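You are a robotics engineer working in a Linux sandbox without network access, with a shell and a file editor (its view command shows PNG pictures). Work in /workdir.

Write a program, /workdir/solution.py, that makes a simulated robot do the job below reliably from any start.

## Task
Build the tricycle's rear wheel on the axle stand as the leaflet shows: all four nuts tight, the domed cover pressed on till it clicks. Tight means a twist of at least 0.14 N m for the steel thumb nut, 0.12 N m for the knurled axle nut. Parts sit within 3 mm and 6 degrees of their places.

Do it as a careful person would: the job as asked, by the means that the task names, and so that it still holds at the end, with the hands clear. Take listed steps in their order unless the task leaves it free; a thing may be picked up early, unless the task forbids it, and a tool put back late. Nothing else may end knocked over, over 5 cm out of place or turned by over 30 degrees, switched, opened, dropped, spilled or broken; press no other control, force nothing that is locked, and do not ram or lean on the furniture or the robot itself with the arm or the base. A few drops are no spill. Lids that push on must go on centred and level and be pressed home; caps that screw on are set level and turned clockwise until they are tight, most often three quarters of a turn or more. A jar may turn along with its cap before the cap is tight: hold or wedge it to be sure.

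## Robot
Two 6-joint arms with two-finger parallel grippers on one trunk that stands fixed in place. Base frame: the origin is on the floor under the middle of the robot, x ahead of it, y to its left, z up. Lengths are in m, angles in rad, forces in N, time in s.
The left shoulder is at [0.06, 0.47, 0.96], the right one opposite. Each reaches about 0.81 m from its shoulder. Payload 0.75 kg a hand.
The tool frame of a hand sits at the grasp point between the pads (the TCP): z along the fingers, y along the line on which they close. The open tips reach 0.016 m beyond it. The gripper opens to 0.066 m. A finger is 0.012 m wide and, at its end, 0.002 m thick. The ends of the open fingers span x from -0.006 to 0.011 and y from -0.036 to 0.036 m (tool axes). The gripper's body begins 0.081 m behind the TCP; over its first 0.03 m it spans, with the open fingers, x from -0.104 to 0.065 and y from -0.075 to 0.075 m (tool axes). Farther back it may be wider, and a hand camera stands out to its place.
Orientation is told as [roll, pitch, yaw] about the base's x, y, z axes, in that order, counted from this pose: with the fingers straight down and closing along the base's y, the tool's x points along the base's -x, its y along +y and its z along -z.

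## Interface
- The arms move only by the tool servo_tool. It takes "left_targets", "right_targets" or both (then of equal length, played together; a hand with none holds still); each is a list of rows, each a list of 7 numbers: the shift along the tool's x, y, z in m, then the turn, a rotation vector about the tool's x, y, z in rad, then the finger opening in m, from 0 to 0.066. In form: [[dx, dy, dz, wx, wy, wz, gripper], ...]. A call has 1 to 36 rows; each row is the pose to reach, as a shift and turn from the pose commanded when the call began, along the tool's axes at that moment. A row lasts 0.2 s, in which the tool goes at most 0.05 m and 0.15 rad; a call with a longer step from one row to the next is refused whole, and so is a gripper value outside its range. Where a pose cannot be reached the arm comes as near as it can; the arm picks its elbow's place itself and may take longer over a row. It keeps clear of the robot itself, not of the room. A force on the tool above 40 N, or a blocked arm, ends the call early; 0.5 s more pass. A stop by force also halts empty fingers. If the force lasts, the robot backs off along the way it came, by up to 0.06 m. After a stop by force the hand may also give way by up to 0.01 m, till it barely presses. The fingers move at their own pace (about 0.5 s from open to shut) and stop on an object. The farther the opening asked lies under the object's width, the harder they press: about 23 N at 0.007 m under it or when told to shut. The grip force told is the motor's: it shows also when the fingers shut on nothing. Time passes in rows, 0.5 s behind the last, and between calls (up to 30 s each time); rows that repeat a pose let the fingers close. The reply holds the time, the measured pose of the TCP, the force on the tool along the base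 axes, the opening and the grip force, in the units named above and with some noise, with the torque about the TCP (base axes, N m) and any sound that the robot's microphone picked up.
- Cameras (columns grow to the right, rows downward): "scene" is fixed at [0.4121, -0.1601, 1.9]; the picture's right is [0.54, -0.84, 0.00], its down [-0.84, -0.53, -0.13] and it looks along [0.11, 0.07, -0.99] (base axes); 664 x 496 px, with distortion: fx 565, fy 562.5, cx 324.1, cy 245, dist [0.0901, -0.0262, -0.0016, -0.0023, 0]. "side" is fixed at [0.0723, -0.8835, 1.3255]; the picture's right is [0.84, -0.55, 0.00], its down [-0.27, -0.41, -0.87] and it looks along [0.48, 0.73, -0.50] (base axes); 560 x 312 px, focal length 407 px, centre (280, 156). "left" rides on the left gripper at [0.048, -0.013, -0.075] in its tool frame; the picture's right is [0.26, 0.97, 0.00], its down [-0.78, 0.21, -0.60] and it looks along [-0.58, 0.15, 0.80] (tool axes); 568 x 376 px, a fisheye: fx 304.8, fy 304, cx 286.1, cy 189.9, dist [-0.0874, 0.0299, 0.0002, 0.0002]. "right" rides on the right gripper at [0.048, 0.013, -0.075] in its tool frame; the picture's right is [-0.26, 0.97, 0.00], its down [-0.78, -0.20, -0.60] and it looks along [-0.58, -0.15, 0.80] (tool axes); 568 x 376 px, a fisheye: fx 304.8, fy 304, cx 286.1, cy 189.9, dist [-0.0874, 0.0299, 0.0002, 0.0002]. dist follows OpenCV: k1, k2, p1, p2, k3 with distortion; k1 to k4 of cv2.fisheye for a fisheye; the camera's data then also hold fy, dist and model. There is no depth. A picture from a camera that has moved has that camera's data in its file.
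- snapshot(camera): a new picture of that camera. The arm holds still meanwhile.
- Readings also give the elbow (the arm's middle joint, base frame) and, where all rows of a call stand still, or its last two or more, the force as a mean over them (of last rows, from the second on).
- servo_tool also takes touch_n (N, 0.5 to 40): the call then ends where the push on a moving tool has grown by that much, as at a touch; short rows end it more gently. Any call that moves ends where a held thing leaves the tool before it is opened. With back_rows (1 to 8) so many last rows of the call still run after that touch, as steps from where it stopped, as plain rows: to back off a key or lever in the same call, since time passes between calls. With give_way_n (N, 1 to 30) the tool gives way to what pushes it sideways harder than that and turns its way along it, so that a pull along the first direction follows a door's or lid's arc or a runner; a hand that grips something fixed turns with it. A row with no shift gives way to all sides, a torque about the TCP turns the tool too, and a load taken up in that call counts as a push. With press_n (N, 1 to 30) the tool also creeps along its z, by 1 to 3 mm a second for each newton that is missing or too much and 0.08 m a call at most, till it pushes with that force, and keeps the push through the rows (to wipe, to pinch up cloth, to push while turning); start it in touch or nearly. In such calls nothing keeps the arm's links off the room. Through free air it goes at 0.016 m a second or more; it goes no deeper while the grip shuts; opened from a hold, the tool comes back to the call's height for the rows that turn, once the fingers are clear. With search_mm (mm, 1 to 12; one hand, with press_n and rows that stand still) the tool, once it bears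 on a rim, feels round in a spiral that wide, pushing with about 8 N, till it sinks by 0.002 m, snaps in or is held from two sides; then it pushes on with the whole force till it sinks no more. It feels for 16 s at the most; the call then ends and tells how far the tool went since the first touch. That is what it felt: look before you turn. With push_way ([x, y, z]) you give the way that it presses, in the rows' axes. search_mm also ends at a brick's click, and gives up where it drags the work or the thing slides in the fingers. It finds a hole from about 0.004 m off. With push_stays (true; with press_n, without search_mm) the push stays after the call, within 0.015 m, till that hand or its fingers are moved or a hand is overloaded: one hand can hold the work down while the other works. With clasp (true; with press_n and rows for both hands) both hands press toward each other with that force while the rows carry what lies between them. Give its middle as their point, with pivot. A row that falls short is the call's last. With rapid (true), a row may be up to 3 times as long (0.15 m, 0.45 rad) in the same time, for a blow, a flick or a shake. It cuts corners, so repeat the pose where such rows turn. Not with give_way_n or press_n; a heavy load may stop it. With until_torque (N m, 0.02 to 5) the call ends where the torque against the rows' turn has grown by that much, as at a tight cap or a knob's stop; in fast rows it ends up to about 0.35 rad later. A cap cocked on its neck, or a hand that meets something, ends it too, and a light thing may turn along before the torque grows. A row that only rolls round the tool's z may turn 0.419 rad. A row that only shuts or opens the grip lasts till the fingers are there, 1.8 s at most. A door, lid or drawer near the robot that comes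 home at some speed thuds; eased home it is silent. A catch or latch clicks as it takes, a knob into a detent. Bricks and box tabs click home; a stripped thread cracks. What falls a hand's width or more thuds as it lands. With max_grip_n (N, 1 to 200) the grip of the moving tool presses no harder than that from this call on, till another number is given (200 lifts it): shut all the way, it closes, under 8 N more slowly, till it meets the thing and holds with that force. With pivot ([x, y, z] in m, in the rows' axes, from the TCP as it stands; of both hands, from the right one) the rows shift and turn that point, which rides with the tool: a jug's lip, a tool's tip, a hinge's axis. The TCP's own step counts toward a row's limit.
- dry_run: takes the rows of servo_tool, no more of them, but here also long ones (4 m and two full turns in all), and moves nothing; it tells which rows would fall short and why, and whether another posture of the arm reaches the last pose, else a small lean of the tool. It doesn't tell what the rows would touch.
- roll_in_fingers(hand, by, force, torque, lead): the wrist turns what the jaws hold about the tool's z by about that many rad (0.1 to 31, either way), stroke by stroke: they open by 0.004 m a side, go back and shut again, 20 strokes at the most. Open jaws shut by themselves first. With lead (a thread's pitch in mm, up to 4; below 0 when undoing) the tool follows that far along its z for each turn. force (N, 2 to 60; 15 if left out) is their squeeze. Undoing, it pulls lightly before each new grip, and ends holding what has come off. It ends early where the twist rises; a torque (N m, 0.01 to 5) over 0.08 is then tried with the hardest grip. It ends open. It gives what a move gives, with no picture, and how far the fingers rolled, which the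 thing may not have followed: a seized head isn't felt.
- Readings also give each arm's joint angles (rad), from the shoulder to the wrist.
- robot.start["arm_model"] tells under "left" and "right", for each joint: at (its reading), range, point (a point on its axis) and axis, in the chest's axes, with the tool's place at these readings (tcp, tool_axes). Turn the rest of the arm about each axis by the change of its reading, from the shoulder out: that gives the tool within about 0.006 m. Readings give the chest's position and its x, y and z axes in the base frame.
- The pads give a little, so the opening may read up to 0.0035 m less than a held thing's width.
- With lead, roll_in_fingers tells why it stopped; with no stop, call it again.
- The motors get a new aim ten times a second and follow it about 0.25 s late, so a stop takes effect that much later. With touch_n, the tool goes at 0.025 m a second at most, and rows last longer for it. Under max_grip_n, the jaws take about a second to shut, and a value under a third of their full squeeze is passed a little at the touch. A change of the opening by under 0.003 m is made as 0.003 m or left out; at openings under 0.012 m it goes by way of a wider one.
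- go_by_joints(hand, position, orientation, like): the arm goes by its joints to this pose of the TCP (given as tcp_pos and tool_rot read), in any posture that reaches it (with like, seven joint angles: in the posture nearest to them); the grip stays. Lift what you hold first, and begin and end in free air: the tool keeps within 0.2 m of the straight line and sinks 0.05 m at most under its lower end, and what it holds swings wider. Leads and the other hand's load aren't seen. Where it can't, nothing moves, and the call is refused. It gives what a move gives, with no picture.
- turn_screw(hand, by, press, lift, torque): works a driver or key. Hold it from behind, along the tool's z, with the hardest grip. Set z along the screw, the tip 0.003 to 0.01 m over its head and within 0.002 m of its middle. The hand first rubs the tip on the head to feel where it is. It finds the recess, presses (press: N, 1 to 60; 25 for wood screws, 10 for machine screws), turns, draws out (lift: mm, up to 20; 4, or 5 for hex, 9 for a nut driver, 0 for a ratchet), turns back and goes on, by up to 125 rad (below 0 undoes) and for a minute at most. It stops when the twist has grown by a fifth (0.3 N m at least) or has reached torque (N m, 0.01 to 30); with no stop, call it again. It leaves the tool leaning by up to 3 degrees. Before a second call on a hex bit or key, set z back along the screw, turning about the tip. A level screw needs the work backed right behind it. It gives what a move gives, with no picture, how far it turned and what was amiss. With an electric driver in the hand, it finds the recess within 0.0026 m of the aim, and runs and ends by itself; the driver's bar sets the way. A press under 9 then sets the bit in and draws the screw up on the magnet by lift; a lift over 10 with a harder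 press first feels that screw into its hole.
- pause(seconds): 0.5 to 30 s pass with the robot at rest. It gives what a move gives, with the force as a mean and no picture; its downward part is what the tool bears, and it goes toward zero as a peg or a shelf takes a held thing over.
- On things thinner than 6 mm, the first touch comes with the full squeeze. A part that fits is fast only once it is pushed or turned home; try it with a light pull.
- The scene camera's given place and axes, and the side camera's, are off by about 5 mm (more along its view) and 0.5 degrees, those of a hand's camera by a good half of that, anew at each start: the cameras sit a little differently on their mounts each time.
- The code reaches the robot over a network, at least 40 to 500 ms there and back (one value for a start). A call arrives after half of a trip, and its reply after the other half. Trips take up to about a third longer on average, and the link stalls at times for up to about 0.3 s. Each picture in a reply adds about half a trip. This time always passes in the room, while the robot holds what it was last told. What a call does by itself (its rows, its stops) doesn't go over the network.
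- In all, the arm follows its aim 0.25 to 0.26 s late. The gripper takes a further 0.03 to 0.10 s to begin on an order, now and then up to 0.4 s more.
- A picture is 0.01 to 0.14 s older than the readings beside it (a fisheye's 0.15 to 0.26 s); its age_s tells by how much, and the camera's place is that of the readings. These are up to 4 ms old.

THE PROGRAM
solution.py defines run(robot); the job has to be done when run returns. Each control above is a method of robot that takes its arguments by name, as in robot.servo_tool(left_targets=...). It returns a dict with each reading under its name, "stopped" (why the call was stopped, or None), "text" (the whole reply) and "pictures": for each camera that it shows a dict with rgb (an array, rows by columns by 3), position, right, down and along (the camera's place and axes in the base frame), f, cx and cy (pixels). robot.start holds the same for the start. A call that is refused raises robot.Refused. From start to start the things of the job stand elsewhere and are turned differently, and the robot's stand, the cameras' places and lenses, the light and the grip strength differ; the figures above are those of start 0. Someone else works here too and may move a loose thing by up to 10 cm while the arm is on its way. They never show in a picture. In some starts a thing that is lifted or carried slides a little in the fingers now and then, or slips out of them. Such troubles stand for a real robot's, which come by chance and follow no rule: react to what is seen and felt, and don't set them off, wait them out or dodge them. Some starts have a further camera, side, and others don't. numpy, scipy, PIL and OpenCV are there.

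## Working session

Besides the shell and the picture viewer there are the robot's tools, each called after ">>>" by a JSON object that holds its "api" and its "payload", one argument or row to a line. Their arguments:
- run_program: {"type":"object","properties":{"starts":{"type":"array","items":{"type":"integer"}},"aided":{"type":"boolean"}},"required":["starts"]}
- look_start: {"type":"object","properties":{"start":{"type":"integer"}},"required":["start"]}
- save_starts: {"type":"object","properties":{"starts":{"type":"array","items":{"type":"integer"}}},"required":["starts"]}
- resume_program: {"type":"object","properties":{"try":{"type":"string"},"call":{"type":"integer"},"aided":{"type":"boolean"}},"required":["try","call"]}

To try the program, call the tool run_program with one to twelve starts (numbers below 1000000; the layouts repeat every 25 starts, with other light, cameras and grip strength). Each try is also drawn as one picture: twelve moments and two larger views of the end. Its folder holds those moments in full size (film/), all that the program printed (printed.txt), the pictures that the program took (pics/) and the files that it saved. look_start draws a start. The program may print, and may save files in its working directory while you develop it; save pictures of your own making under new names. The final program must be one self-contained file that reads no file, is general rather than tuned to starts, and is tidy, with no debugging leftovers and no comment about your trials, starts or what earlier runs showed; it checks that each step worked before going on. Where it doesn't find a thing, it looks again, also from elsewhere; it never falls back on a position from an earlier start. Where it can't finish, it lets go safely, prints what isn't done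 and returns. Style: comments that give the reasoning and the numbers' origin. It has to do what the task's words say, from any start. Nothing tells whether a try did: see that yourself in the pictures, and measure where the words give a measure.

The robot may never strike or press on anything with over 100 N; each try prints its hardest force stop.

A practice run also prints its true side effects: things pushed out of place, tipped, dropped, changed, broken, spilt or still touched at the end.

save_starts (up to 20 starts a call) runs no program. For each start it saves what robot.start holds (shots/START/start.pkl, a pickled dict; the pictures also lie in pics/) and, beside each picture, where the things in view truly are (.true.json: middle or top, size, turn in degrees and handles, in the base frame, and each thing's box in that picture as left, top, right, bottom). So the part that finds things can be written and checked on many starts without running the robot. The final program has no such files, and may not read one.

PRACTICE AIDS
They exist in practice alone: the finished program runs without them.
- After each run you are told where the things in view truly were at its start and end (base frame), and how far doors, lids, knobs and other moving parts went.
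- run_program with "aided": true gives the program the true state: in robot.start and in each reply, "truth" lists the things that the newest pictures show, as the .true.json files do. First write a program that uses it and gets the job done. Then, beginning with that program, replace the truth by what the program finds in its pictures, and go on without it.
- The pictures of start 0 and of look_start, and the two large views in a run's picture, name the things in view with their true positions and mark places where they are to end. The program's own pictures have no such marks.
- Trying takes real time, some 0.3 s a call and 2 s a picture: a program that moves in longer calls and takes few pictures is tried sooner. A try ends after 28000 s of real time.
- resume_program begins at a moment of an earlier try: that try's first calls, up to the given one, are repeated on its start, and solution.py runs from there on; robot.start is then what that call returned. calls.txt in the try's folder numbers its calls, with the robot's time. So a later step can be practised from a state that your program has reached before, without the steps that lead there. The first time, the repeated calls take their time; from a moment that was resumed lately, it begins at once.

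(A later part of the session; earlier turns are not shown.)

```bash
cd /workdir; cat src/a_math.py src/b_fit.py src/c_shapes.py
```

```text
import copy
import itertools

import cv2
import numpy as np
from scipy.ndimage import distance_transform_edt
from scipy.spatial.transform import Rotation

MM = 1e-3
DEG = np.pi / 180
UP = np.array([0.0, 0.0, 1.0])
FINGERS_DOWN = np.diag([-1.0, 1.0, -1.0])   # tool axes at roll = pitch = yaw = 0


# ----------------------------------------------------------------- small maths

def norm(v):
    return float(np.linalg.norm(v))


def unit(v):
    return v / (np.linalg.norm(v, axis=-1, keepdims=True) + 1e-12)


def cross(a, b):
    return a[..., [1, 2, 0]] * b[..., [2, 0, 1]] - a[..., [2, 0, 1]] * b[..., [1, 2, 0]]


def skew(w):
    return np.array([[0, -w[2], w[1]], [w[2], 0, -w[0]], [-w[1], w[0], 0.0]])


def turn(w):
    """Rotation matrix of a rotation vector."""
    angle, K = norm(w), skew(w)
    if angle < 1e-9:
        return np.eye(3) + K
    return np.eye(3) + np.sin(angle) / angle * K + (1 - np.cos(angle)) / angle ** 2 * K @ K


def rotvec(R):
    return Rotation.from_matrix(R).as_rotvec()


def swing(a, b):
    """Smallest rotation that takes direction a to direction b."""
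    axis = cross(a, b)
    if norm(axis) < 1e-9:
        axis = 1e-9 * cross(a, np.array([0.6, 0.8, 0.0]))
    return turn(axis / norm(axis) * np.arctan2(norm(axis), a @ b))


def wrap(angle, period=2 * np.pi):
    return (angle + period / 2) % period - period / 2


def heading(azimuth):
    return np.array([np.cos(azimuth), np.sin(azimuth), 0.0])


def azimuth_of(v):
    return float(np.arctan2(v[1], v[0]))


def leaning(azimuth, lean):
    """Tool axes with the fingers leant from straight down towards `azimuth`; they close level."""
    return turn(UP * azimuth) @ turn(np.array([0, -lean, 0.0])) @ FINGERS_DOWN


# ------------------------------------------------------- pictures and edge fits

class View:
    """One picture with its lens and the present estimate of the camera's pose."""

    def __init__(self, picture, cast=1.0):
        self.rgb = (np.asarray(picture["rgb"]) / cast).astype(np.float32)
        self.smooth = cv2.GaussianBlur(self.rgb, (0, 0), 0.6)
        self.height, self.width = self.rgb.shape[:2]
        self.focal = np.array([picture["f"], picture.get("fy", picture["f"])], float)
        self.centre = np.array([picture["cx"], picture["cy"]], float) - 0.5
        self.dist = np.array(picture.get("dist", np.zeros(5)), float)
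        self.fisheye = picture.get("model") == "fisheye"
        axes = np.array([picture["right"], picture["down"], picture["along"]], float).T
        self.R = Rotation.from_matrix(axes).as_matrix()
        self.p = np.array(picture["position"], float)
        self.hidden = np.zeros((self.height, self.width), bool)   # pixels that show the robot
        if self.fisheye:
            # The lens's image circle ends near the corners; beyond it all is black.
            v, u = np.mgrid[:self.height, :self.width]
            self.hidden = np.hypot(u - self.centre[0], v - self.centre[1]) > 0.98 * self.focal[0]
        self.prior = self.field = None

    def edges(self):
        if self.field is None:
            self.field = edge_map(self, 1.0)
        return self.field

    def project(self, X):
        x, y, z = np.moveaxis((X - self.p) @ self.R, -1, 0)
        k = self.dist
        if self.fisheye:
            r = np.hypot(x, y) + 1e-12
            a = np.arctan2(r, z)
            s = a * a
            gain = a * (1 + s * (k[0] + s * (k[1] + s * (k[2] + s * k[3])))) / r
            return np.stack([x * gain, y * gain], -1) * self.focal + self.centre
        z = np.maximum(z, 1e-3)
        x, y = x / z, y / z
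        s = np.minimum(x * x + y * y, 1.5)
        gain = 1 + s * (k[0] + s * (k[1] + s * k[4]))
        return np.stack([x * gain + 2 * k[2] * x * y + k[3] * (s + 2 * x * x),
                         y * gain + k[2] * (s + 2 * y * y) + 2 * k[3] * x * y], -1) * self.focal + self.centre

    def rays(self, uv):
        """Unit directions, in the world, of the pixels uv."""
        K = np.array([[self.focal[0], 0, self.centre[0]], [0, self.focal[1], self.centre[1]], [0, 0, 1]])
        undistort = cv2.fisheye.undistortPoints if self.fisheye else cv2.undistortPoints
        xy = undistort(np.asarray(uv, float).reshape(-1, 1, 2), K, self.dist).reshape(-1, 2)
        return unit(np.c_[xy, np.ones(len(xy))]) @ self.R.T

    def on_plane(self, uv, z):
        d = self.rays(uv)
        return self.p + d * ((z - self.p[2]) / d[:, 2])[:, None]

    def shows(self, uv, border=3):
        u, v = np.rint(uv[..., 0]).astype(int), np.rint(uv[..., 1]).astype(int)
        inside = (u >= border) & (u < self.width - border) & (v >= border) & (v < self.height - border)
        return inside & ~self.hidden[np.clip(v, 0, self.height - 1), np.clip(u, 0, self.width - 1)]

    def sample(self, uv, image=None):
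        image = self.smooth if image is None else image
        flat = uv.reshape(-1, 2).astype(np.float32)
        grid = np.resize(flat, (len(flat) // 1024 + 1, 1024, 2))
        out = cv2.remap(image, grid, None, cv2.INTER_LINEAR, borderMode=cv2.BORDER_REPLICATE)
        return out.reshape((-1,) + image.shape[2:])[:len(flat)].reshape(uv.shape[:-1] + image.shape[2:])


def colour_cast(picture):
    """The tint that a camera gives to grey. The table is the bluest of the large, lit surfaces."""
    rgb = cv2.resize(np.asarray(picture["rgb"]), (64, 48), interpolation=cv2.INTER_AREA).reshape(-1, 3) + 1.0
    rgb = rgb[(rgb.min(1) > 60) & (rgb.max(1) < 235)]
    warmth = rgb[:, 0] / rgb[:, 2]
    low, high = np.percentile(warmth, (8, 25))
    grey = np.median(rgb[(warmth >= low) & (warmth <= high)], 0)
    return grey / grey.mean()


class Shape:
    """A part's form in its own frame (mm in, m stored): solids that hide, and edges that show.

    tubes: (x, y, inner radius, outer radius, bottom, top); boxes: (low corner, high corner);
    rings: (x, y, radius, height), round edges; walls: (x, y, radius, bottom, top), cylinders whose
    two outlines show; lines: (from, to), straight edges; bends: (radius of the fillet's middle,
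    its height, fillet radius, +1 above or -1 below), rounded outer shoulders.
    """

    def __init__(self, tubes=(), boxes=(), rings=(), walls=(), lines=(), bends=()):
        self.tubes = np.array(tubes, float).reshape(-1, 6) * MM
        self.boxes = np.array(boxes, float).reshape(-1, 2, 3) * MM
        self.rings = np.array(rings, float).reshape(-1, 4) * MM
        self.walls = np.array(walls, float).reshape(-1, 5) * MM
        self.lines = np.array(lines, float).reshape(-1, 2, 3) * MM
        self.bends = np.array(bends, float).reshape(-1, 4) * MM

    def outline(self, eye, step):
        """Edge points seen from `eye`, `step` radians apart: places, tangents, the edge's number."""
        points, tangents = [], []

        def straight(a, b):
            n = int(np.clip(norm(b - a) / (step * norm((a + b) / 2 - eye)), 2, 120))
            points.append(a + np.outer((np.arange(n) + 0.5) / n, b - a))
            tangents.append(np.tile(unit(b - a), (n, 1)))

        def spokes(centre, r):
            n = int(np.clip(2 * np.pi * r / (step * norm(centre - eye)), 10, 200))
            a = np.arange(n) * 2 * np.pi / n
            return np.c_[np.cos(a), np.sin(a), 0 * a]

        for x, y, r, z in self.rings:
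            out = spokes(np.array([x, y, z]), r)
            points.append((x, y, z) + r * out)
            tangents.append(cross(UP, out))
        for x, y, r, z0, z1 in self.walls:
            to_eye = eye[:2] - (x, y)
            half = np.arccos(min(r / (norm(to_eye) + 1e-9), 1.0))
            for side in (1, -1):
                foot = np.array([x, y, 0]) + r * heading(azimuth_of(to_eye) + side * half)
                straight(*(foot + UP * z for z in (z0, z1)[::side]))
        for a, b in self.lines:
            straight(a, b)
        for r, z, fillet, side in self.bends:
            out = spokes(UP * z, r + fillet)
            sight = eye - (r * out + UP * z)
            facing = unit(np.outer((sight * out).sum(1), -UP) + sight[:, 2:] * out) * np.sign(sight[:, 2:])
            keep = facing[:, 2] * side >= 0     # where the fillet's surface turns away from the eye
            points.append((r * out + UP * z + fillet * facing)[keep])
            tangents.append(cross(facing, unit(sight))[keep])
        number = np.concatenate([np.full(len(p), i) for i, p in enumerate(points)])
        return np.vstack(points), np.vstack(tangents), number

    def blocks(self, X, eye, slack=0.15 * MM):
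        """Which sight lines from the points X to `eye` pass through a solid."""
        d = eye - X
        d[np.abs(d) < 1e-9] = 1e-9
        hit = np.zeros(len(X), bool)
        if len(self.tubes):
            x, y, inner, outer, z0, z1 = (c[:, None] for c in self.tubes.T)
            ox, oy = X[:, 0] - x, X[:, 1] - y
            a, b, c = d[:, 0] ** 2 + d[:, 1] ** 2, ox * d[:, 0] + oy * d[:, 1], ox * ox + oy * oy
            root = np.sqrt(np.maximum(b * b - a * (c - (outer - slack) ** 2), 0))
            ta, tb = (z0 + slack - X[:, 2]) / d[:, 2], (z1 - slack - X[:, 2]) / d[:, 2]
            t0 = np.maximum(np.maximum(np.minimum(ta, tb), (-b - root) / a), 0)
            t1 = np.minimum(np.minimum(np.maximum(ta, tb), (-b + root) / a), 1)
            widest = np.maximum(a * t0 * t0 + 2 * b * t0 + c, a * t1 * t1 + 2 * b * t1 + c)
            hit |= ((t1 > t0) & (widest > (inner + slack) ** 2)).any(0)
        for low, high in self.boxes:
            ta, tb = (low + slack - X) / d, (high - slack - X) / d
            hit |= np.minimum(np.maximum(ta, tb).min(1), 1) > np.maximum(np.minimum(ta, tb).max(1), 0)
        return hit

    def distance(self, X):
        """From the points X to the nearest solid; 0 inside."""
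        gaps = [np.linalg.norm(np.maximum(np.maximum(low - X, X - high), 0), axis=1) for low, high in self.boxes]
        for x, y, inner, outer, z0, z1 in self.tubes:
            r = np.hypot(X[:, 0] - x, X[:, 1] - y)
            gaps.append(np.hypot(r - np.clip(r, inner, outer), X[:, 2] - np.clip(X[:, 2], z0, z1)))
        return np.min(gaps, 0)


class Body:
    """A shape at a pose. `prior` (set by `expect`) frees it in a fit."""

    def __init__(self, kind, p, R=None):
        self.kind, self.shape = kind, SHAPES[kind]
        self.p = np.array(p, float)
        self.R = np.eye(3) if R is None else np.array(R)
        self.prior, self.resting, self.merit = None, False, 0.0

    def copy(self):
        return Body(self.kind, self.p, self.R)

    @property
    def middle(self):
        return self.p + self.axis * HEIGHT[self.kind] / 2

    @property
    def axis(self):
        return self.R[:, 2]

    @property
    def tilt(self):
        return float(np.arccos(np.clip(self.R[2, 2], -1, 1)))


def expect(thing, shift, tilt, spin=None, axes=np.eye(3)):
    """Free a body or view in the next fit, with these deviations about its present pose."""
    sigma = np.r_[np.broadcast_to(shift, 3), tilt, tilt, tilt if spin is None else spin]
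    frame = np.kron(np.eye(2), axes)
    thing.prior = (thing.p.copy(), thing.R.copy(), frame @ np.diag(sigma ** -2.0) @ frame.T)
    return thing


def visible_edges(view, body, others=(), spacing=3.0):
    """The body's edge points that the view shows: own-frame places, pixels, pixel normals, numbers."""
    local, tangent, number = body.shape.outline((view.p - body.p) @ body.R, spacing / view.focal[0])
    X = body.p + local @ body.R.T
    uv = view.project(X)
    keep = np.flatnonzero(view.shows(uv) & ((X - view.p) @ view.R[:, 2] > 0.01))
    for other in [body] + [o for o in others if o is not body]:
        keep = keep[~other.shape.blocks((X[keep] - other.p) @ other.R, (view.p - other.p) @ other.R)]
    along = unit(view.project(X[keep] + 1e-4 * tangent[keep] @ body.R.T) - uv[keep])
    return local[keep], uv[keep], along[:, ::-1] * (1, -1), number[keep]


def find_edges(view, uv, normal, reach):
    """Along each normal, the offset (px) of the best colour edge within `reach`, and its strength."""
    s = np.arange(-reach - 1.5, reach + 1.51, 0.5)
    line = uv[:, None] + s[None, :, None] * normal[:, None]
    along = (normal[:, ::-1] * (1, -1))[:, None]
    colour = sum(view.sample(line + k * along) for k in (-1.2, 0, 1.2)) / 3
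    step = np.linalg.norm(colour[:, 4:] - colour[:, :-4], axis=2) / 2
    # Dark parts have weak edges in absolute terms, so steps count relative to the brightness.
    step /= np.sqrt(colour[:, 2:-2].mean(2) / 100 + 0.25)
    s, middle = s[3:-3], step[:, 1:-1]
    peak = (middle >= step[:, :-2]) & (middle > step[:, 2:]) & view.shows(line[:, 3:-3], 1)
    merit = np.where(peak, middle / (middle + EDGE_STEP), 0) * np.exp(-0.5 * (s / (0.8 * reach)) ** 2)
    i, row = merit.argmax(1), np.arange(len(uv))
    a, b, c = step[row, i], step[row, i + 1], step[row, i + 2]
    offset = s[i] + 0.25 * np.clip((a - c) / np.minimum(a - 2 * b + c, -1e-6), -1, 1)
    return offset, np.where(merit[row, i] > 0, b * b / (b * b + EDGE_STEP ** 2), 0)


EDGE_STEP = 7.0     # colour change per pixel that counts as half an edge; grain gives about 2
EDGE_SIGMA = 0.8    # px; neighbours err together, so more than the scatter of about 0.3 px


def fit(views, bodies, reaches=(5, 3, 2, 1.5), hiders=()):
    """Move the freed views and bodies until the bodies' edges lie on those of the pictures.

    Each gets `match` (share of the visible outline that lies on an edge), `all_round` (the same
    for the edges of the worst direction) and `seen` (how many points that is of). Each freed thing
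    gets `cov`, its 6 x 6 covariance (shift, turn).
    """
    free = [t for t in list(views) + list(bodies) if t.prior is not None]
    slot = {id(t): slice(6 * i, 6 * i + 6) for i, t in enumerate(free)}
    for reach in reaches:
        groups = []
        for view in views:
            for body in bodies:
                local, uv, normal, _ = visible_edges(view, body, list(bodies) + list(hiders))
                if len(uv):
                    offset, strength = find_edges(view, uv, normal, reach)
                    groups.append((view, body, local, uv + normal * offset[:, None], normal, strength))
        for _ in range(3):
            H, g = np.zeros((6 * len(free),) * 2), np.zeros(6 * len(free))
            for t in free:
                p, R, information = t.prior
                H[slot[id(t)], slot[id(t)]] = information
                g[slot[id(t)]] = information @ np.r_[p - t.p, rotvec(R @ t.R.T)]
            for t in list(views) + list(bodies):
                t.tally = np.zeros((2, 2, 2))
            for view, body, local, target, normal, strength in groups:
                X = body.p + local @ body.R.T
                uv = view.project(X + 1e-5 * np.vstack([np.zeros(3), np.eye(3)])[:, None])
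                miss = ((target - uv[0]) * normal).sum(1)
                grad = ((uv[1:] - uv[0]) * normal).sum(2).T / 1e-5
                J = np.zeros((len(X), len(g)))
                for t, sign in ((body, 1), (view, -1)):
                    if t.prior is not None:
                        J[:, slot[id(t)]] = sign * np.c_[grad, cross(X - t.p, grad)]
                    t.tally += [normal.T * (strength / (1 + (miss / 0.9) ** 4)) @ normal, normal.T @ normal]
                weight = strength / (1 + (miss / (0.3 * reach)) ** 2) ** 2 / EDGE_SIGMA ** 2
                H += J.T @ (J * weight[:, None])
                g += J.T @ (weight * miss)
            if not free:
                break
            change = np.linalg.solve(H, g)
            for t in free:
                t.p = t.p + change[slot[id(t)]][:3]
                t.R = turn(change[slot[id(t)]][3:]) @ t.R
    for t in list(views) + list(bodies):
        found, drawn = t.tally
        t.seen = round(np.trace(drawn))
        t.match = np.trace(found) / max(t.seen, 1)
        t.all_round = np.linalg.eigvals(np.linalg.solve(drawn + np.eye(2), found)).real.min()
    covariance = np.linalg.inv(H)
    for t in free:
        t.cov, t.prior = covariance[slot[id(t)], slot[id(t)]], None


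def edge_map(view, blur):
    """Per pixel, how much of an edge is there and which way it runs (as a doubled angle)."""
    gx, gy = (cv2.Sobel(view.smooth, cv2.CV_32F, *order, scale=1 / 8) for order in ((1, 0), (0, 1)))
    xx, yy, xy = (gx * gx).sum(2), (gy * gy).sum(2), (gx * gy).sum(2)
    total = xx + yy + EDGE_STEP ** 2 * (view.smooth.mean(2) / 100 + 0.25)
    field = np.dstack([xx - yy, 2 * xy]) / total[..., None]
    field[view.hidden] = 0
    return cv2.GaussianBlur(field, (0, 0), blur)


def edge_agreement(view, field, uv, normal):
    """For each of many guesses (first axis of uv): how well the edges there run as the model's."""
    doubled = np.stack([normal[..., 0] ** 2 - normal[..., 1] ** 2, 2 * normal[..., 0] * normal[..., 1]], -1)
    return ((view.sample(uv, field) * doubled).sum(-1) * view.shows(uv, 1)).mean(-1)



# ------------------------------------------------------------------- the parts
# Sizes in mm, measured from close pictures of the parts. Each frame has its origin in the middle
# of the part's underside and z along its axis, the way up that the leaflet shows.

def rim(middle, x, y, z):
    corners = [(middle + x, y, z), (middle - x, y, z), (middle - x, -y, z), (middle + x, -y, z)]
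    return list(zip(corners, corners[1:] + corners[:1]))


def sleeve(bore, radius, height, chamfer):
    low, high = chamfer, height - chamfer
    return Shape(tubes=[(0, 0, bore, radius, low, high)], walls=[(0, 0, radius, low, high)],
                 rings=[(0, 0, r, z) for r in (bore, radius) for z in (low, high)])


STUD_CIRCLE = 44.1 * MM
STUDS = [STUD_CIRCLE / MM * heading(a * DEG)[:2] for a in (0, 120, 240)]
# The stand and two pegs are fixed on the board; all share the board's frame.
AXLE = np.array([40.0, 0, 0]) * MM
BOARD = dict(boxes=[((-159.6, -390, -8.5), (159.6, 390, 0))], lines=rim(0, 159.6, 390, 0) + rim(0, 160, 390, -8.5))
STAND = dict(boxes=[((-9.6, -64.8, 0), (89.6, 64.8, 14.6))], lines=rim(40, 49.6, 64.8, 14.6) + rim(40, 50, 65, 0),
             tubes=[(40, 0, 0, 13.1, 14, 22.6), (40, 0, 0, 4.8, 22, 81), (40, 0, 0, 2.9, 80, 92.8),
                    (-110, 230, 0, 4.2, 0, 13), (-110, 290, 0, 4.2, 0, 13)],
             rings=[(40, 0, 13.1, 22.6), (40, 0, 2.9, 92.8), (-110, 290, 4.2, 13)],
             walls=[(40, 0, 4.8, 24, 80), (40, 0, 3.9, 83, 91), (-110, 290, 4.2, 0, 13)])
SHAPES = {
    "board": Shape(**BOARD),
    "stand": Shape(**STAND),
    "fixture": Shape(**{name: BOARD.get(name, []) + STAND[name] for name in STAND}),
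    "collar": sleeve(4.9, 10.7, 12, 0.6),
    "studded disc": Shape(
        tubes=[(0, 0, 5, 73.1, 0, 1.3), (0, 0, 5, 65.6, 0, 12), (0, 0, 7, 10.8, 12, 31.4)]
        + [(*s, 0, 1.7, 12, 27.8) for s in STUDS],
        rings=[(0, 0, 73.1, 1.3), (0, 0, 65.6, 12), (0, 0, 10.8, 31.4), (0, 0, 7, 31.4)],
        walls=[(0, 0, 10.8, 13, 31)] + [(*s, 1.8, 13, 27) for s in STUDS]),
    "tyre": Shape(tubes=[(0, 0, 67, 77, 0.9, 20.8), (0, 0, 67, 84, 7, 14)],
                  rings=[(0, 0, 66.6, 20.8), (0, 0, 67, 0.9)],
                  bends=[(79.2, 14.1, 6.7, 1), (79.2, 7, 6.7, -1)]),
    "drilled disc": Shape(
        tubes=[(0, 0, 63.1, 73.2, 12, 13.5), (0, 0, 63.1, 65.6, 0, 12), (0, 0, 11.3, 65.6, 0, 2.7),
               (0, 0, 11.3, 16.1, 0, 15.7)],
        rings=[(0, 0, 73.2, 13.2), (0, 0, 63.1, 13.5), (0, 0, 16.1, 15.7), (0, 0, 11.3, 15.7)]
        + [(*s, 3.3, 2.7) for s in STUDS]),
    "thumb nut": Shape(
        tubes=[(0, 0, 2.3, 9.9, 11, 18), (0, 0, 2.3, 9.3, 9.2, 20), (0, 0, 2.3, 7, 0, 9.2)],
        rings=[(0, 0, 9.3, 20), (0, 0, 2.3, 20), (0, 0, 9.3, 9.2), (0, 0, 7, 0), (0, 0, 2.3, 0)],
        walls=[(0, 0, 9.9, 11, 18), (0, 0, 7, 0, 9.2)]),
    "bush": Shape(tubes=[(0, 0, 4.9, 13, 10, 18), (0, 0, 4.9, 6.8, 0, 10)],
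                  rings=[(0, 0, 13, 18), (0, 0, 4.9, 18), (0, 0, 13, 10), (0, 0, 6.8, 0), (0, 0, 4.9, 0)],
                  walls=[(0, 0, 13, 10, 18), (0, 0, 6.8, 0, 10)]),
    "washer": sleeve(5.55, 19.6, 5.1, 0),
    "axle nut": sleeve(3.7, 10.4, 12, 0.1),
    "cover": Shape(tubes=[(0, 0, 0, 19, 0, 13.8), (0, 0, 0, 14, 13, 19)], walls=[(0, 0, 19, 0, 13.8)],
                   rings=[(0, 0, 19, 0), (0, 0, 19, 13.8)], bends=[(10.4, 12.9, 8.2, 1)]),
    # A finger's three clearest edges, in the tool frame, from the face that grips.
    **{f"finger {s}": Shape(lines=[((7.5, 0, 16.3), (-1, 0, 16.3)),
                                   ((-1.8, 0.25 * s, 14), (-19.5, 5.15 * s, -35)),
                                   ((9, 3.25 * s, 14), (17, 19.7 * s, -25))]) for s in (1, -1)},
}
RADIUS = {"collar": 10.7, "studded disc": 73.1, "tyre": 86, "drilled disc": 73.2, "thumb nut": 10,
          "bush": 13, "washer": 19.6, "axle nut": 10.6, "cover": 19}
HEIGHT = {"collar": 12, "studded disc": 32, "tyre": 21.5, "drilled disc": 16, "thumb nut": 20,
          "bush": 18, "washer": 5, "axle nut": 12, "cover": 21}
RADIUS, HEIGHT = ({kind: size * MM for kind, size in table.items()} for table in (RADIUS, HEIGHT))
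BOARD_THICKNESS = 8.5 * MM
PEG_SHOULDER = 8 * MM       # the washer waits on a peg, this far above the board

# The corners of one finger's two convex pieces, blade and root: tool x, y from the gripping face, z.
FINGER = [np.array(piece) * MM for piece in (
    [(8.5, 0, 16.3), (-1, 0, 16.3), (8.5, 2.3, 16.3), (-1, 2.3, 16.3),
     (19.8, 5.4, -38.6), (19.8, 25.4, -38.6), (-20.8, 5.4, -38.6), (-16, 22, -38.6)],
    [(x, y, z) for x, z in ((20, -38.6), (25, -42), (27.5, -50), (25, -58), (19, -62), (19, -80), (-24, -80),
                            (-24, -46), (-20.8, -38.6)) for y in (5.4 - 0.105 * (z + 38.6), 29)])]
# The gripper's body: its rail, the camera's side and the block opposite (spans from the data sheet).
PALM = np.array([(x, y, z) for z in (-81, -111) for x, half in ((-104, 30), (-65, 30), (-25, 75), (25, 75), (65, 30))
                 for y in np.linspace(-half, half, 7)]
                + [(x, y, -70) for x in (40, 58) for y in (-26, -13, 0, 13, 26)]) * MM
```

```bash
cd /workdir; cat src/d_arm.py src/e_find.py
```

```text
# ---------------------------------------------------------------------- the arms

class Trouble(Exception):
    """A step that went wrong, and why."""


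ACROSS = np.array([0.0, 1.0, 0.0])
WIDE_OPEN = 66 * MM
# Joint angles here: waist, upper arm from the upright, elbow bend, forearm roll, wrist pitch, hand
# roll. The bounds keep off the stops, the straight elbow and the straight wrist, where it would flip.
LOWEST = np.array([-2.0, -1.0, 0.28, -2.6, 0.3, -2.8])
HIGHEST = np.array([2.0, 1.36, 2.7, 2.6, 2.1, 2.8])
STIFFNESS = np.array([43, 265, 227, 10.4, 37, 10.4])     # N m per rad that a joint is off its aim
# What sets the true hand apart from the read one, with its usual size: the joints' zeros, the shift
# and turn of the arm's foot against the bench, and the shift and turn of the camera on the hand.
ERROR_SIZES = np.array([0.015] * 3 + [0.04] * 3 + [0.010] * 3 + [0.010] * 3 + [0.0025] * 3 + [0.004] * 3)


class Arm:
    """One arm: its kinematics, what its pictures have told of its errors, and its moves."""

    def __init__(self, robot, side):
        self.robot, self.side = robot, side
        model = robot.start["arm_model"][side]
        point = np.array(model["point"])
        self.shoulder = point[1] + robot.start["chest position"]
        self.links = [norm(point[3] - point[1]), norm(point[5] - point[3]), norm(model["tcp"] - point[5])]
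        self.errors, self.error_cov = np.zeros(18), np.diag(ERROR_SIZES ** 2)
        self.read(robot.start)
        self.aim, self.opening = self.q.copy(), WIDE_OPEN
        self.extra_lead = np.zeros((2, 6))      # learnt part of the lead, moving down and up in angle
        self.mounts = []                        # the camera in the tool frame, as the readings give it
        self.cast = None                        # the camera's tint
        self.held = None                        # the part in the fingers, in the tool frame

    # Kinematics as read.

    def chain(self, q):
        """TCP, tool axes and the 6 x 6 Jacobian at the joint angles q."""
        p, R, points, axes = self.shoulder, np.eye(3), [], []
        upper, fore, hand = self.links
        for angle, axis, length in zip(q, (UP, ACROSS, ACROSS, UP, ACROSS, UP), (0, upper, fore, 0, hand, 0)):
            points.append(p)
            axes.append(R @ axis)
            R = R @ turn(axis * angle)
            p = p + R[:, 2] * length
        axes = np.array(axes)
        return p, R, np.vstack([cross(axes, p - np.array(points)).T, axes.T])

    def angles(self, p, R):
        upper, fore, hand = self.links
        wrist = p - R[:, 2] * hand - self.shoulder
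        bend = np.arccos(np.clip((wrist @ wrist - upper ** 2 - fore ** 2) / (2 * upper * fore), -1, 1))
        waist = azimuth_of(wrist)
        lift = (np.arctan2(norm(wrist[:2]), wrist[2])
                - np.arctan2(fore * np.sin(bend), upper + fore * np.cos(bend)))
        W = (turn(UP * waist) @ turn(ACROSS * (lift + bend))).T @ R
        return np.array([waist, lift, bend, np.arctan2(W[1, 2], W[0, 2]), np.arccos(np.clip(W[2, 2], -1, 1)),
                         np.arctan2(W[2, 1], -W[2, 0])])

    def read(self, reply):
        R = Rotation.from_euler("xyz", reply[self.side + "_tool_rot"]).as_matrix() @ FINGERS_DOWN
        self.q = self.angles(np.array(reply[self.side + "_tcp_pos"]), R)
        self.width = reply[self.side + "_gripper_width"]
        self.reply = reply

    # Kinematics as calibrated.

    def pose(self, q=None):
        """Where the hand truly is, in the bench's frame."""
        p, R, _ = self.chain((self.q if q is None else q) + self.errors[:6])
        foot = turn(self.errors[9:12])
        return self.shoulder + self.errors[6:9] + foot @ (p - self.shoulder), foot @ R

    def solve(self, p, R):
        foot = turn(self.errors[9:12])
        return self.angles(self.shoulder + (p - self.shoulder - self.errors[6:9]) @ foot,
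                           foot.T @ R) - self.errors[:6]

    def slack(self, p, R):
        """How far (rad) the joint nearest to its bound is inside it; below 0 the pose is out of reach."""
        q = self.solve(p, R)
        return min((q - LOWEST).min(), (HIGHEST - q).min())

    def mount(self):
        p, R = (np.mean(values, 0) for values in zip(*self.mounts))
        return p, Rotation.from_matrix(R).as_matrix()

    def camera(self, q):
        """The camera's true pose, and how it changes (shift, turn) with each of the errors."""
        p, R = self.pose(q)
        offset, axes = self.mount()
        eye = p + R @ (offset + self.errors[12:15])
        joints = self.chain(q + self.errors[:6])[2]
        J = np.zeros((6, 18))
        J[:, :6] = np.vstack([joints[:3] - skew(eye - p) @ joints[3:], joints[3:]])
        J[:, 6:12] = np.block([[np.eye(3), -skew(eye - self.shoulder)], [np.zeros((3, 3)), np.eye(3)]])
        J[:, 12:] = np.kron(np.eye(2), R)
        return eye, R @ turn(self.errors[15:]) @ axes, J

    def hand_in(self, view):
        """The hand's pose when the view was taken, from the camera's."""
        offset, axes = self.mount()
        R = view.R @ (turn(self.errors[15:]) @ axes).T
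        return view.p - R @ (offset + self.errors[12:15]), R

    def calibrate_mount(self, picture):
        """The fingers show where the camera sits on the hand."""
        view = self.view_of(picture)
        view.hidden = View(picture).hidden
        offset, axes = self.mount()
        view.p, view.R = offset, axes
        fingers = [Body(f"finger {s}", ACROSS * s * self.width / 2) for s in (1, -1)]
        edges = [visible_edges(view, finger) for finger in fingers]
        points = np.vstack([finger.p + edge[0] for finger, edge in zip(fingers, edges)])
        shifts = np.mgrid[-8:8.1:0.8, -7:7.1:0.8, -9:9.1:1.5].reshape(3, -1).T * MM
        score = edge_agreement(view, edge_map(view, 1.5), view.project(points - shifts[:, None]),
                               np.vstack([edge[2] for edge in edges]))
        expect(view, ERROR_SIZES[12], ERROR_SIZES[15])
        view.p = offset + shifts[score.argmax()]
        fit([view], fingers, (5, 4, 3, 2, 1.5))
        if view.match < 0.7:
            return False
        self.errors[12:] = np.r_[view.p - offset, rotvec(view.R @ axes.T)]
        self.error_cov[12:, 12:] = view.cov + np.diag([0.3 * MM] * 3 + [0.001] * 3) ** 2
        return True

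    def view_of(self, picture):
        """The picture as a View at the calibrated pose, with the fingers masked out."""
        view = View(picture, 1.0 if self.cast is None else self.cast)
        p, R, _ = self.chain(self.q)
        self.mounts.append(((view.p - p) @ R, R.T @ view.R))
        offset, axes = self.mount()
        R = view.R @ axes.T
        view.q = self.q = self.angles(view.p - R @ offset, R)     # the picture has the newest reading
        # The joints creep and flex a little between pictures, so old pictures slowly lose weight.
        self.error_cov[6:12, 6:12] += np.diag([0.3 * MM] * 3 + [0.0004] * 3) ** 2
        self.expect_view(view)
        p, R = self.pose()
        mask = np.zeros(view.hidden.shape, np.uint8)
        share = np.linspace(0, 1, 5)[:, None, None, None]     # straight edges bend in a fisheye
        for side in (1, -1):
            for piece in FINGER:
                corners = (piece + ACROSS * self.width / 2) * (1, side, 1)
                points = (corners[:, None] * share + corners * (1 - share)).reshape(-1, 3)
                cv2.fillConvexPoly(mask, cv2.convexHull(view.project(p + points @ R.T).astype(np.int32)), 1)
        view.hidden |= cv2.dilate(mask, np.ones((7, 7))) > 0
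        return view

    def expect_view(self, view):
        """Set a view to the camera's calibrated pose, free to move by as much as that is in doubt."""
        view.p, view.R, J = self.camera(view.q)
        view.cov = J @ self.error_cov @ J.T + np.diag([0.15 * MM] * 3 + [0.0006] * 3) ** 2
        view.prior, view.placed = (view.p.copy(), view.R.copy(), np.linalg.inv(view.cov)), False
        return view.prior

    def snapshot(self):
        picture = self.robot.snapshot(camera=self.side)["pictures"][self.side]
        if self.cast is None:       # the first picture is a wide one, with the table in it
            self.cast = colour_cast(picture)
        return self.view_of(picture)

    def learn(self, view, prior):
        """Kalman step: take the view's fitted pose into the errors."""
        p, R, information = prior
        gain = self.error_cov @ self.camera(view.q)[2].T @ information
        self.errors += gain @ np.r_[view.p - p, rotvec(view.R @ R.T)]
        self.error_cov -= gain @ (np.linalg.inv(information) - view.cov) @ gain.T

    # Moves.

    def send(self, aims, **options):
        """Play these joint aims as rows; steps over the rows' limits are cut into shorter ones."""
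        rows, last = [], self.aim
        for aim in aims:
            (p0, R0, _), (p1, R1, _) = self.chain(last), self.chain(aim)
            n = int(max(norm(p1 - p0) / 0.046, norm(rotvec(R0.T @ R1)) / 0.138)) + 1
            rows += [last + (aim - last) * (i + 1) / n for i in range(n)]
            last = aim
        while rows:
            part, rows = rows[:36], rows[36:]
            p0, R0, _ = self.chain(self.aim)
            targets = [[*((p - p0) @ R0).tolist(), *rotvec(R0.T @ R).tolist(), float(self.opening)]
                       for p, R, _ in map(self.chain, part)]
            self.read(self.robot.servo_tool(**{self.side + "_targets": targets}, **options))
            if self.reply["stopped"]:
                self.aim = self.q.copy()    # a stop leaves the aim where the arm is
                return False
            self.aim = part[-1]
        return True

    def leads(self, q):
        """How far the aim has to be ahead of each joint to move it down and up in angle.

        Friction holds a joint until then. For the shoulder and the elbow it grows with the weight
        they bear, so with the reach of the wrist and of the forearm.
        """
        upper, fore, _ = self.links
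        forearm = fore * np.sin(q[1] + q[2])
        reach = upper * np.sin(q[1]) + forearm
        return self.extra_lead + [[-0.0045, -0.002 - 0.033 * reach, 0.012 - 0.07 * forearm, -0.003, -0.003, -0.003],
                                  [0.0045, 0.005, 0.008, 0.003, 0.002, 0.003]]

    def follow(self, path, rest=1, free=True, **options):
        """Take the joints along `path`, leading each by its friction. `free`: nothing is touched."""
        lead, last, way, aims = self.aim - self.q, self.q, np.zeros(6), []
        for q in path:
            share = np.minimum(np.abs(q - last) / 0.001, 1)
            lead = lead + share * (np.where(q > last, *self.leads(q)[::-1]) - lead)
            way += share * (np.sign(q - last) - way)
            aims.append(q + lead)
            last = q
        if not self.send(aims + aims[-1:] * rest, **options):
            return False
        if free and rest:
            # The wrist joints jitter from call to call, so they teach less.
            miss = (last - self.q) * np.abs(way) * [0.8, 0.8, 0.7, 0.3, 0.3, 0.3]
            self.extra_lead += np.clip(miss, -0.01, 0.01) * [0.7 - 0.3 * way, 0.7 + 0.3 * way]
        return True

    def line(self, p, R, step=0.03, start=None):
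        """Joint angles along the straight way to a pose, eased at both ends."""
        p0, R0 = start or self.pose()
        w = rotvec(R @ R0.T)
        n = int(max(norm(p - p0) / step, norm(w) / 0.1)) + 1
        return [self.solve(p0 + (p - p0) * s, turn(w * s) @ R0) for s in eased(n)]

    def move(self, p, R, step=0.03, **options):
        return self.follow(self.line(p, R, step), **options)

    def arc(self, start, end, step=0.04):
        """A long way: straight in the joints, which never takes the wrist through its flip."""
        (p0, R0), (p1, R1) = self.pose(start), self.pose(end)
        n = int(max(norm(p1 - p0) / step, norm(rotvec(R1 @ R0.T)) / 0.11, np.abs(end - start).max() / 0.2)) + 1
        return [start + (end - start) * s for s in eased(n)]

    def settle(self, p, R, tolerance, tries=4, step=0.03):
        """Go to a pose and correct until the TCP is within `tolerance` (m; one, or one per axis)."""
        for _ in range(tries):
            if not self.move(p, R, step):
                return False
            if norm((self.pose()[0] - p) / tolerance) < 1:
                break
        return True

    def grip(self, opening, **options):
        self.opening = float(np.clip(opening, 0, WIDE_OPEN))
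        return self.send([self.aim], **options)


def eased(n):
    """Shares of a way in about n steps; longer ways get short first and last steps against sway."""
    steps = np.ones(n) if n < 3 else np.r_[0.4, np.ones(n - 1), 0.4, 0.2]
    return np.cumsum(steps) / steps.sum()


# ------------------------------------------------------ finding things in pictures

BIG = ("studded disc", "tyre", "drilled disc")
SMALL = ("collar", "thumb nut", "bush", "washer", "axle nut", "cover")
COUNT = {"thumb nut": 3}    # one of each other part
EITHER_WAY_UP = ("collar", "washer", "axle nut", "tyre")


def top_view(view, image, origin, half, pitch):
    """`image` laid on the level plane through the body `origin`: values, places, where it is seen."""
    x, y = np.meshgrid(*(np.arange(-h, h, pitch) for h in half), indexing="ij")
    places = origin.p + np.dstack([x, y, 0 * x]) @ origin.R.T
    uv = view.project(places)
    seen = view.shows(uv, 1) & ((places - view.p) @ view.R[:, 2] > 0.02)
    return view.sample(uv, image), places, seen


def peaks(score, apart, least, most):
    """Indices of the highest local maxima."""
    rows, columns = np.nonzero((score >= cv2.dilate(score, np.ones((apart, apart)))) & (score > least))
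    order = np.argsort(-score[rows, columns])[:most]
    return rows[order], columns[order]


def has_colour(kind, rgb):
    """From 0 to 1, how much each pixel has that thing's colour. Ratios stand any light."""
    r, g, b = np.moveaxis(rgb + 1, -1, 0)
    if kind == "board":
        value = np.minimum(((r - b) / (r + b) - 0.1) / 0.08, (1.5 - r / g) / 0.1) * (r > 0.7 * np.median(r))
    elif kind == "tyre":
        value = (0.85 * np.median(r) - np.maximum(r, g)) / (0.2 * np.median(r))
    else:
        value = (r / g - 1.4) / 0.2
    return np.clip(value, 0, 1).astype(np.float32)


def colour_places(view, kind, origin, half, yaw=0.0):
    """The likeliest places of a large thing: its colour within its outline and not around it."""
    pitch = 5 * MM
    colour, places, seen = top_view(view, has_colour(kind, view.smooth), origin, half, pitch)
    x, y = np.mgrid[-90:91, -90:91] * pitch
    if kind == "board":
        x, y = np.abs(x * np.cos(yaw) + y * np.sin(yaw)), np.abs(y * np.cos(yaw) - x * np.sin(yaw))
        inside, outside = (x < 0.16) & (y < 0.39), (x < 0.2) & (y < 0.43)
    else:
        radius, r = RADIUS[kind], np.hypot(x, y)[66:-66, 66:-66]
        inside, outside = (r < radius) & (r > (0.066 if kind == "tyre" else 0)), r < radius + 0.03
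    kernel = inside / inside.sum() - (outside & ~inside) / (outside & ~inside).sum()
    score = cv2.filter2D((colour - 0.5) * seen, -1, kernel.astype(np.float32), borderType=cv2.BORDER_CONSTANT)
    best = peaks(score, 11, 0.12, 4)
    return list(zip(score[best], places[best]))


def align_by_wood(view, board, things):
    """Bring a view that is off by degrees to where it shows wood just where the bare board is."""
    pitch, half = 4 * MM, np.array([0.2, 0.44])
    x, y = np.meshgrid(*(np.arange(-h, h, pitch) for h in half))
    bare = ((np.abs(x) < 0.16) & (np.abs(y) < 0.39)).ravel()
    X = board.p + np.c_[x.ravel(), y.ravel(), 0 * x.ravel()] @ board.R.T
    for body in things:
        bare &= ~body.shape.blocks((X - body.p) @ body.R, (view.p - body.p) @ body.R)
    plan = cv2.GaussianBlur(bare.reshape(x.shape).astype(np.float32), (0, 0), 1)
    uv = np.mgrid[4:view.width:9, 4:view.height:9].reshape(2, -1).T.astype(float)
    uv = uv[view.shows(uv)]
    wood, rays = has_colour("board", view.sample(uv)) - 0.5, view.rays(uv)
    mean, cov, random = np.zeros(6), 2 * view.cov, np.random.default_rng(0)
    for _ in range(12):     # draw poses, keep the best tenth, and draw again about those
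        moves = random.multivariate_normal(mean, cov, 300)
        sight = rays @ Rotation.from_rotvec(-moves[:, 3:]).as_matrix() @ board.R
        eye = ((view.p + moves[:, :3] - board.p) @ board.R)[:, None]
        hits = eye[..., :2] + sight[..., :2] * eye[..., 2:] / np.maximum(-sight[..., 2:], 1e-3)
        score = view.sample((hits + half) / pitch, plan) @ wood - 0.1 * (moves @ view.prior[2] * moves).sum(1)
        best = moves[np.argsort(-score)[:30]]
        mean, cov = best.mean(0), 1.3 * np.cov(best.T) + 0.1 * cov
    view.p, view.R = view.p + mean[:3], turn(mean[3:]) @ view.R


def blobs(view, origin, half):
    """Places that differ in colour from what lies around them, over about a small part's width."""
    rgb, places, seen = top_view(view, view.smooth, origin, half, 2 * MM)
    sight = view.p - places
    distance = np.linalg.norm(sight, axis=2)
    seen &= (distance < 0.48) & (sight[..., 2] > 0.35 * distance)
    if not seen.any():
        return []
    rgb = np.clip(rgb, 0, 255).astype(np.uint8)
    nearest = distance_transform_edt(~seen, return_distances=False, return_indices=True)
    rgb = rgb[tuple(nearest)]       # what isn't seen counts as its nearest neighbour that is
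    ground = cv2.medianBlur(rgb, 41).astype(np.float32)     # a median keeps the board's edge
    odd = np.minimum(np.linalg.norm(rgb - ground, axis=2) / (ground.mean(2) + 30) / 0.45, 1) * seen
    score = np.zeros(seen.shape, np.float32)
    for width in (4, 7):    # a blob falls off in all directions, a stripe or an edge only in one
        smooth = cv2.GaussianBlur(odd.astype(np.float32), (0, 0), width)
        xx, yy, xy = (cv2.Sobel(smooth, cv2.CV_32F, *order, scale=width ** 2 / 4) for order in ((2, 0), (0, 2), (1, 1)))
        score = np.maximum(score, (-(xx + yy) / 2 - np.hypot((xx - yy) / 2, xy)) * seen)
    best = peaks(score, 11, 0.11, 20)
    return list(zip(score[best], places[best]))


def shifted_to_edges(view, field, body, radius, pitch, others=()):
    """Slide a guess over the level plane to where the picture's edges agree best; gives its merit."""
    pixel = norm(body.p - view.p) / view.focal[0]
    local, uv, normal, _ = visible_edges(view, body, others, max(3, RADIUS.get(body.kind, 0.1) / pixel / 8))
    if len(uv) < 12:
        return -np.inf
    steps = np.arange(-radius, radius + 1e-9, pitch)
    shifts = np.array([(x, y, 0) for x in steps for y in steps])
    if body.kind in SMALL:      # a small part moves in the picture without changing its form
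        uv = uv + (view.project(body.middle + shifts) - view.project(body.middle))[:, None]
    else:
        uv = view.project(body.p + local @ body.R.T + shifts[:, None])
    score = edge_agreement(view, field, uv, normal)
    body.p = body.p + shifts[score.argmax()]
    return score.max() * np.sqrt(len(normal))


def spun_to_edges(view, disc, others):
    """Turn a disc about its axis until its three studs or holes lie on the picture's edges."""
    start, scores = disc.R, []
    spins = np.arange(0, 120, 1.5) * DEG
    for spin in spins:
        disc.R = start @ turn(UP * spin)
        local, uv, normal, _ = visible_edges(view, disc, others, 1.5)
        near = np.abs(np.hypot(local[:, 0], local[:, 1]) - STUD_CIRCLE) < 5 * MM
        scores.append(edge_agreement(view, view.edges(), uv[near], normal[near]) * near.sum() if near.any() else 0)
    disc.R = start @ turn(UP * spins[np.argmax(scores)])


def evidence(body):
    """After a fit: outline that lies on edges speaks for a guess, the rest against it."""
    return (body.match - 0.4) * body.seen


def colour_fits(view, body):
    """Tells apart what has nearly the same outline: the black collar from the brass nut, and so on."""
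    angle = np.arange(24) * np.pi / 12
    ring = np.c_[np.cos(angle), np.sin(angle), 0 * angle]

    def colours(X):
        uv = view.project(X)
        return view.sample(uv[view.shows(uv)]) + 1

    # The upper face shows a part's own colour; the sides of bright metal mirror the wood.
    face = body.middle + body.axis * np.sign(body.axis[2]) * HEIGHT[body.kind] / 2 * (abs(body.axis[2]) > 0.5)
    r = RADIUS[body.kind] * (0.88 if body.kind == "tyre" else 0.7)
    own, around = colours(face + r * ring @ body.R.T), colours(body.middle + 2.4 * r * ring)
    if len(own) < 4 or len(around) < 4:
        return False
    red, green, blue = np.median(own, 0)
    light, yellow = green / np.median(around), (green - blue) / (green + blue)
    if body.kind.endswith("disc"):
        return red > 1.4 * green
    if body.kind in ("collar", "tyre"):
        return light < 0.9 and yellow < 0.22
    if body.kind == "axle nut":
        return red < 1.9 * green and (yellow > 0.09 or green > 235)     # glare bleaches the brass
    if body.kind in ("washer", "cover"):
        middle = colours(face + np.vstack([ring * r * MM for r in (2, 5, 8)]) @ body.R.T)
        if len(middle) and (middle.std(0).max() > 0.1 * middle.mean()) != (body.kind == "washer"):
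            return False    # the one has a hole, the other is plain
    return yellow < 0.27 and (light > 0.62 or body.kind in ("thumb nut", "washer"))
```

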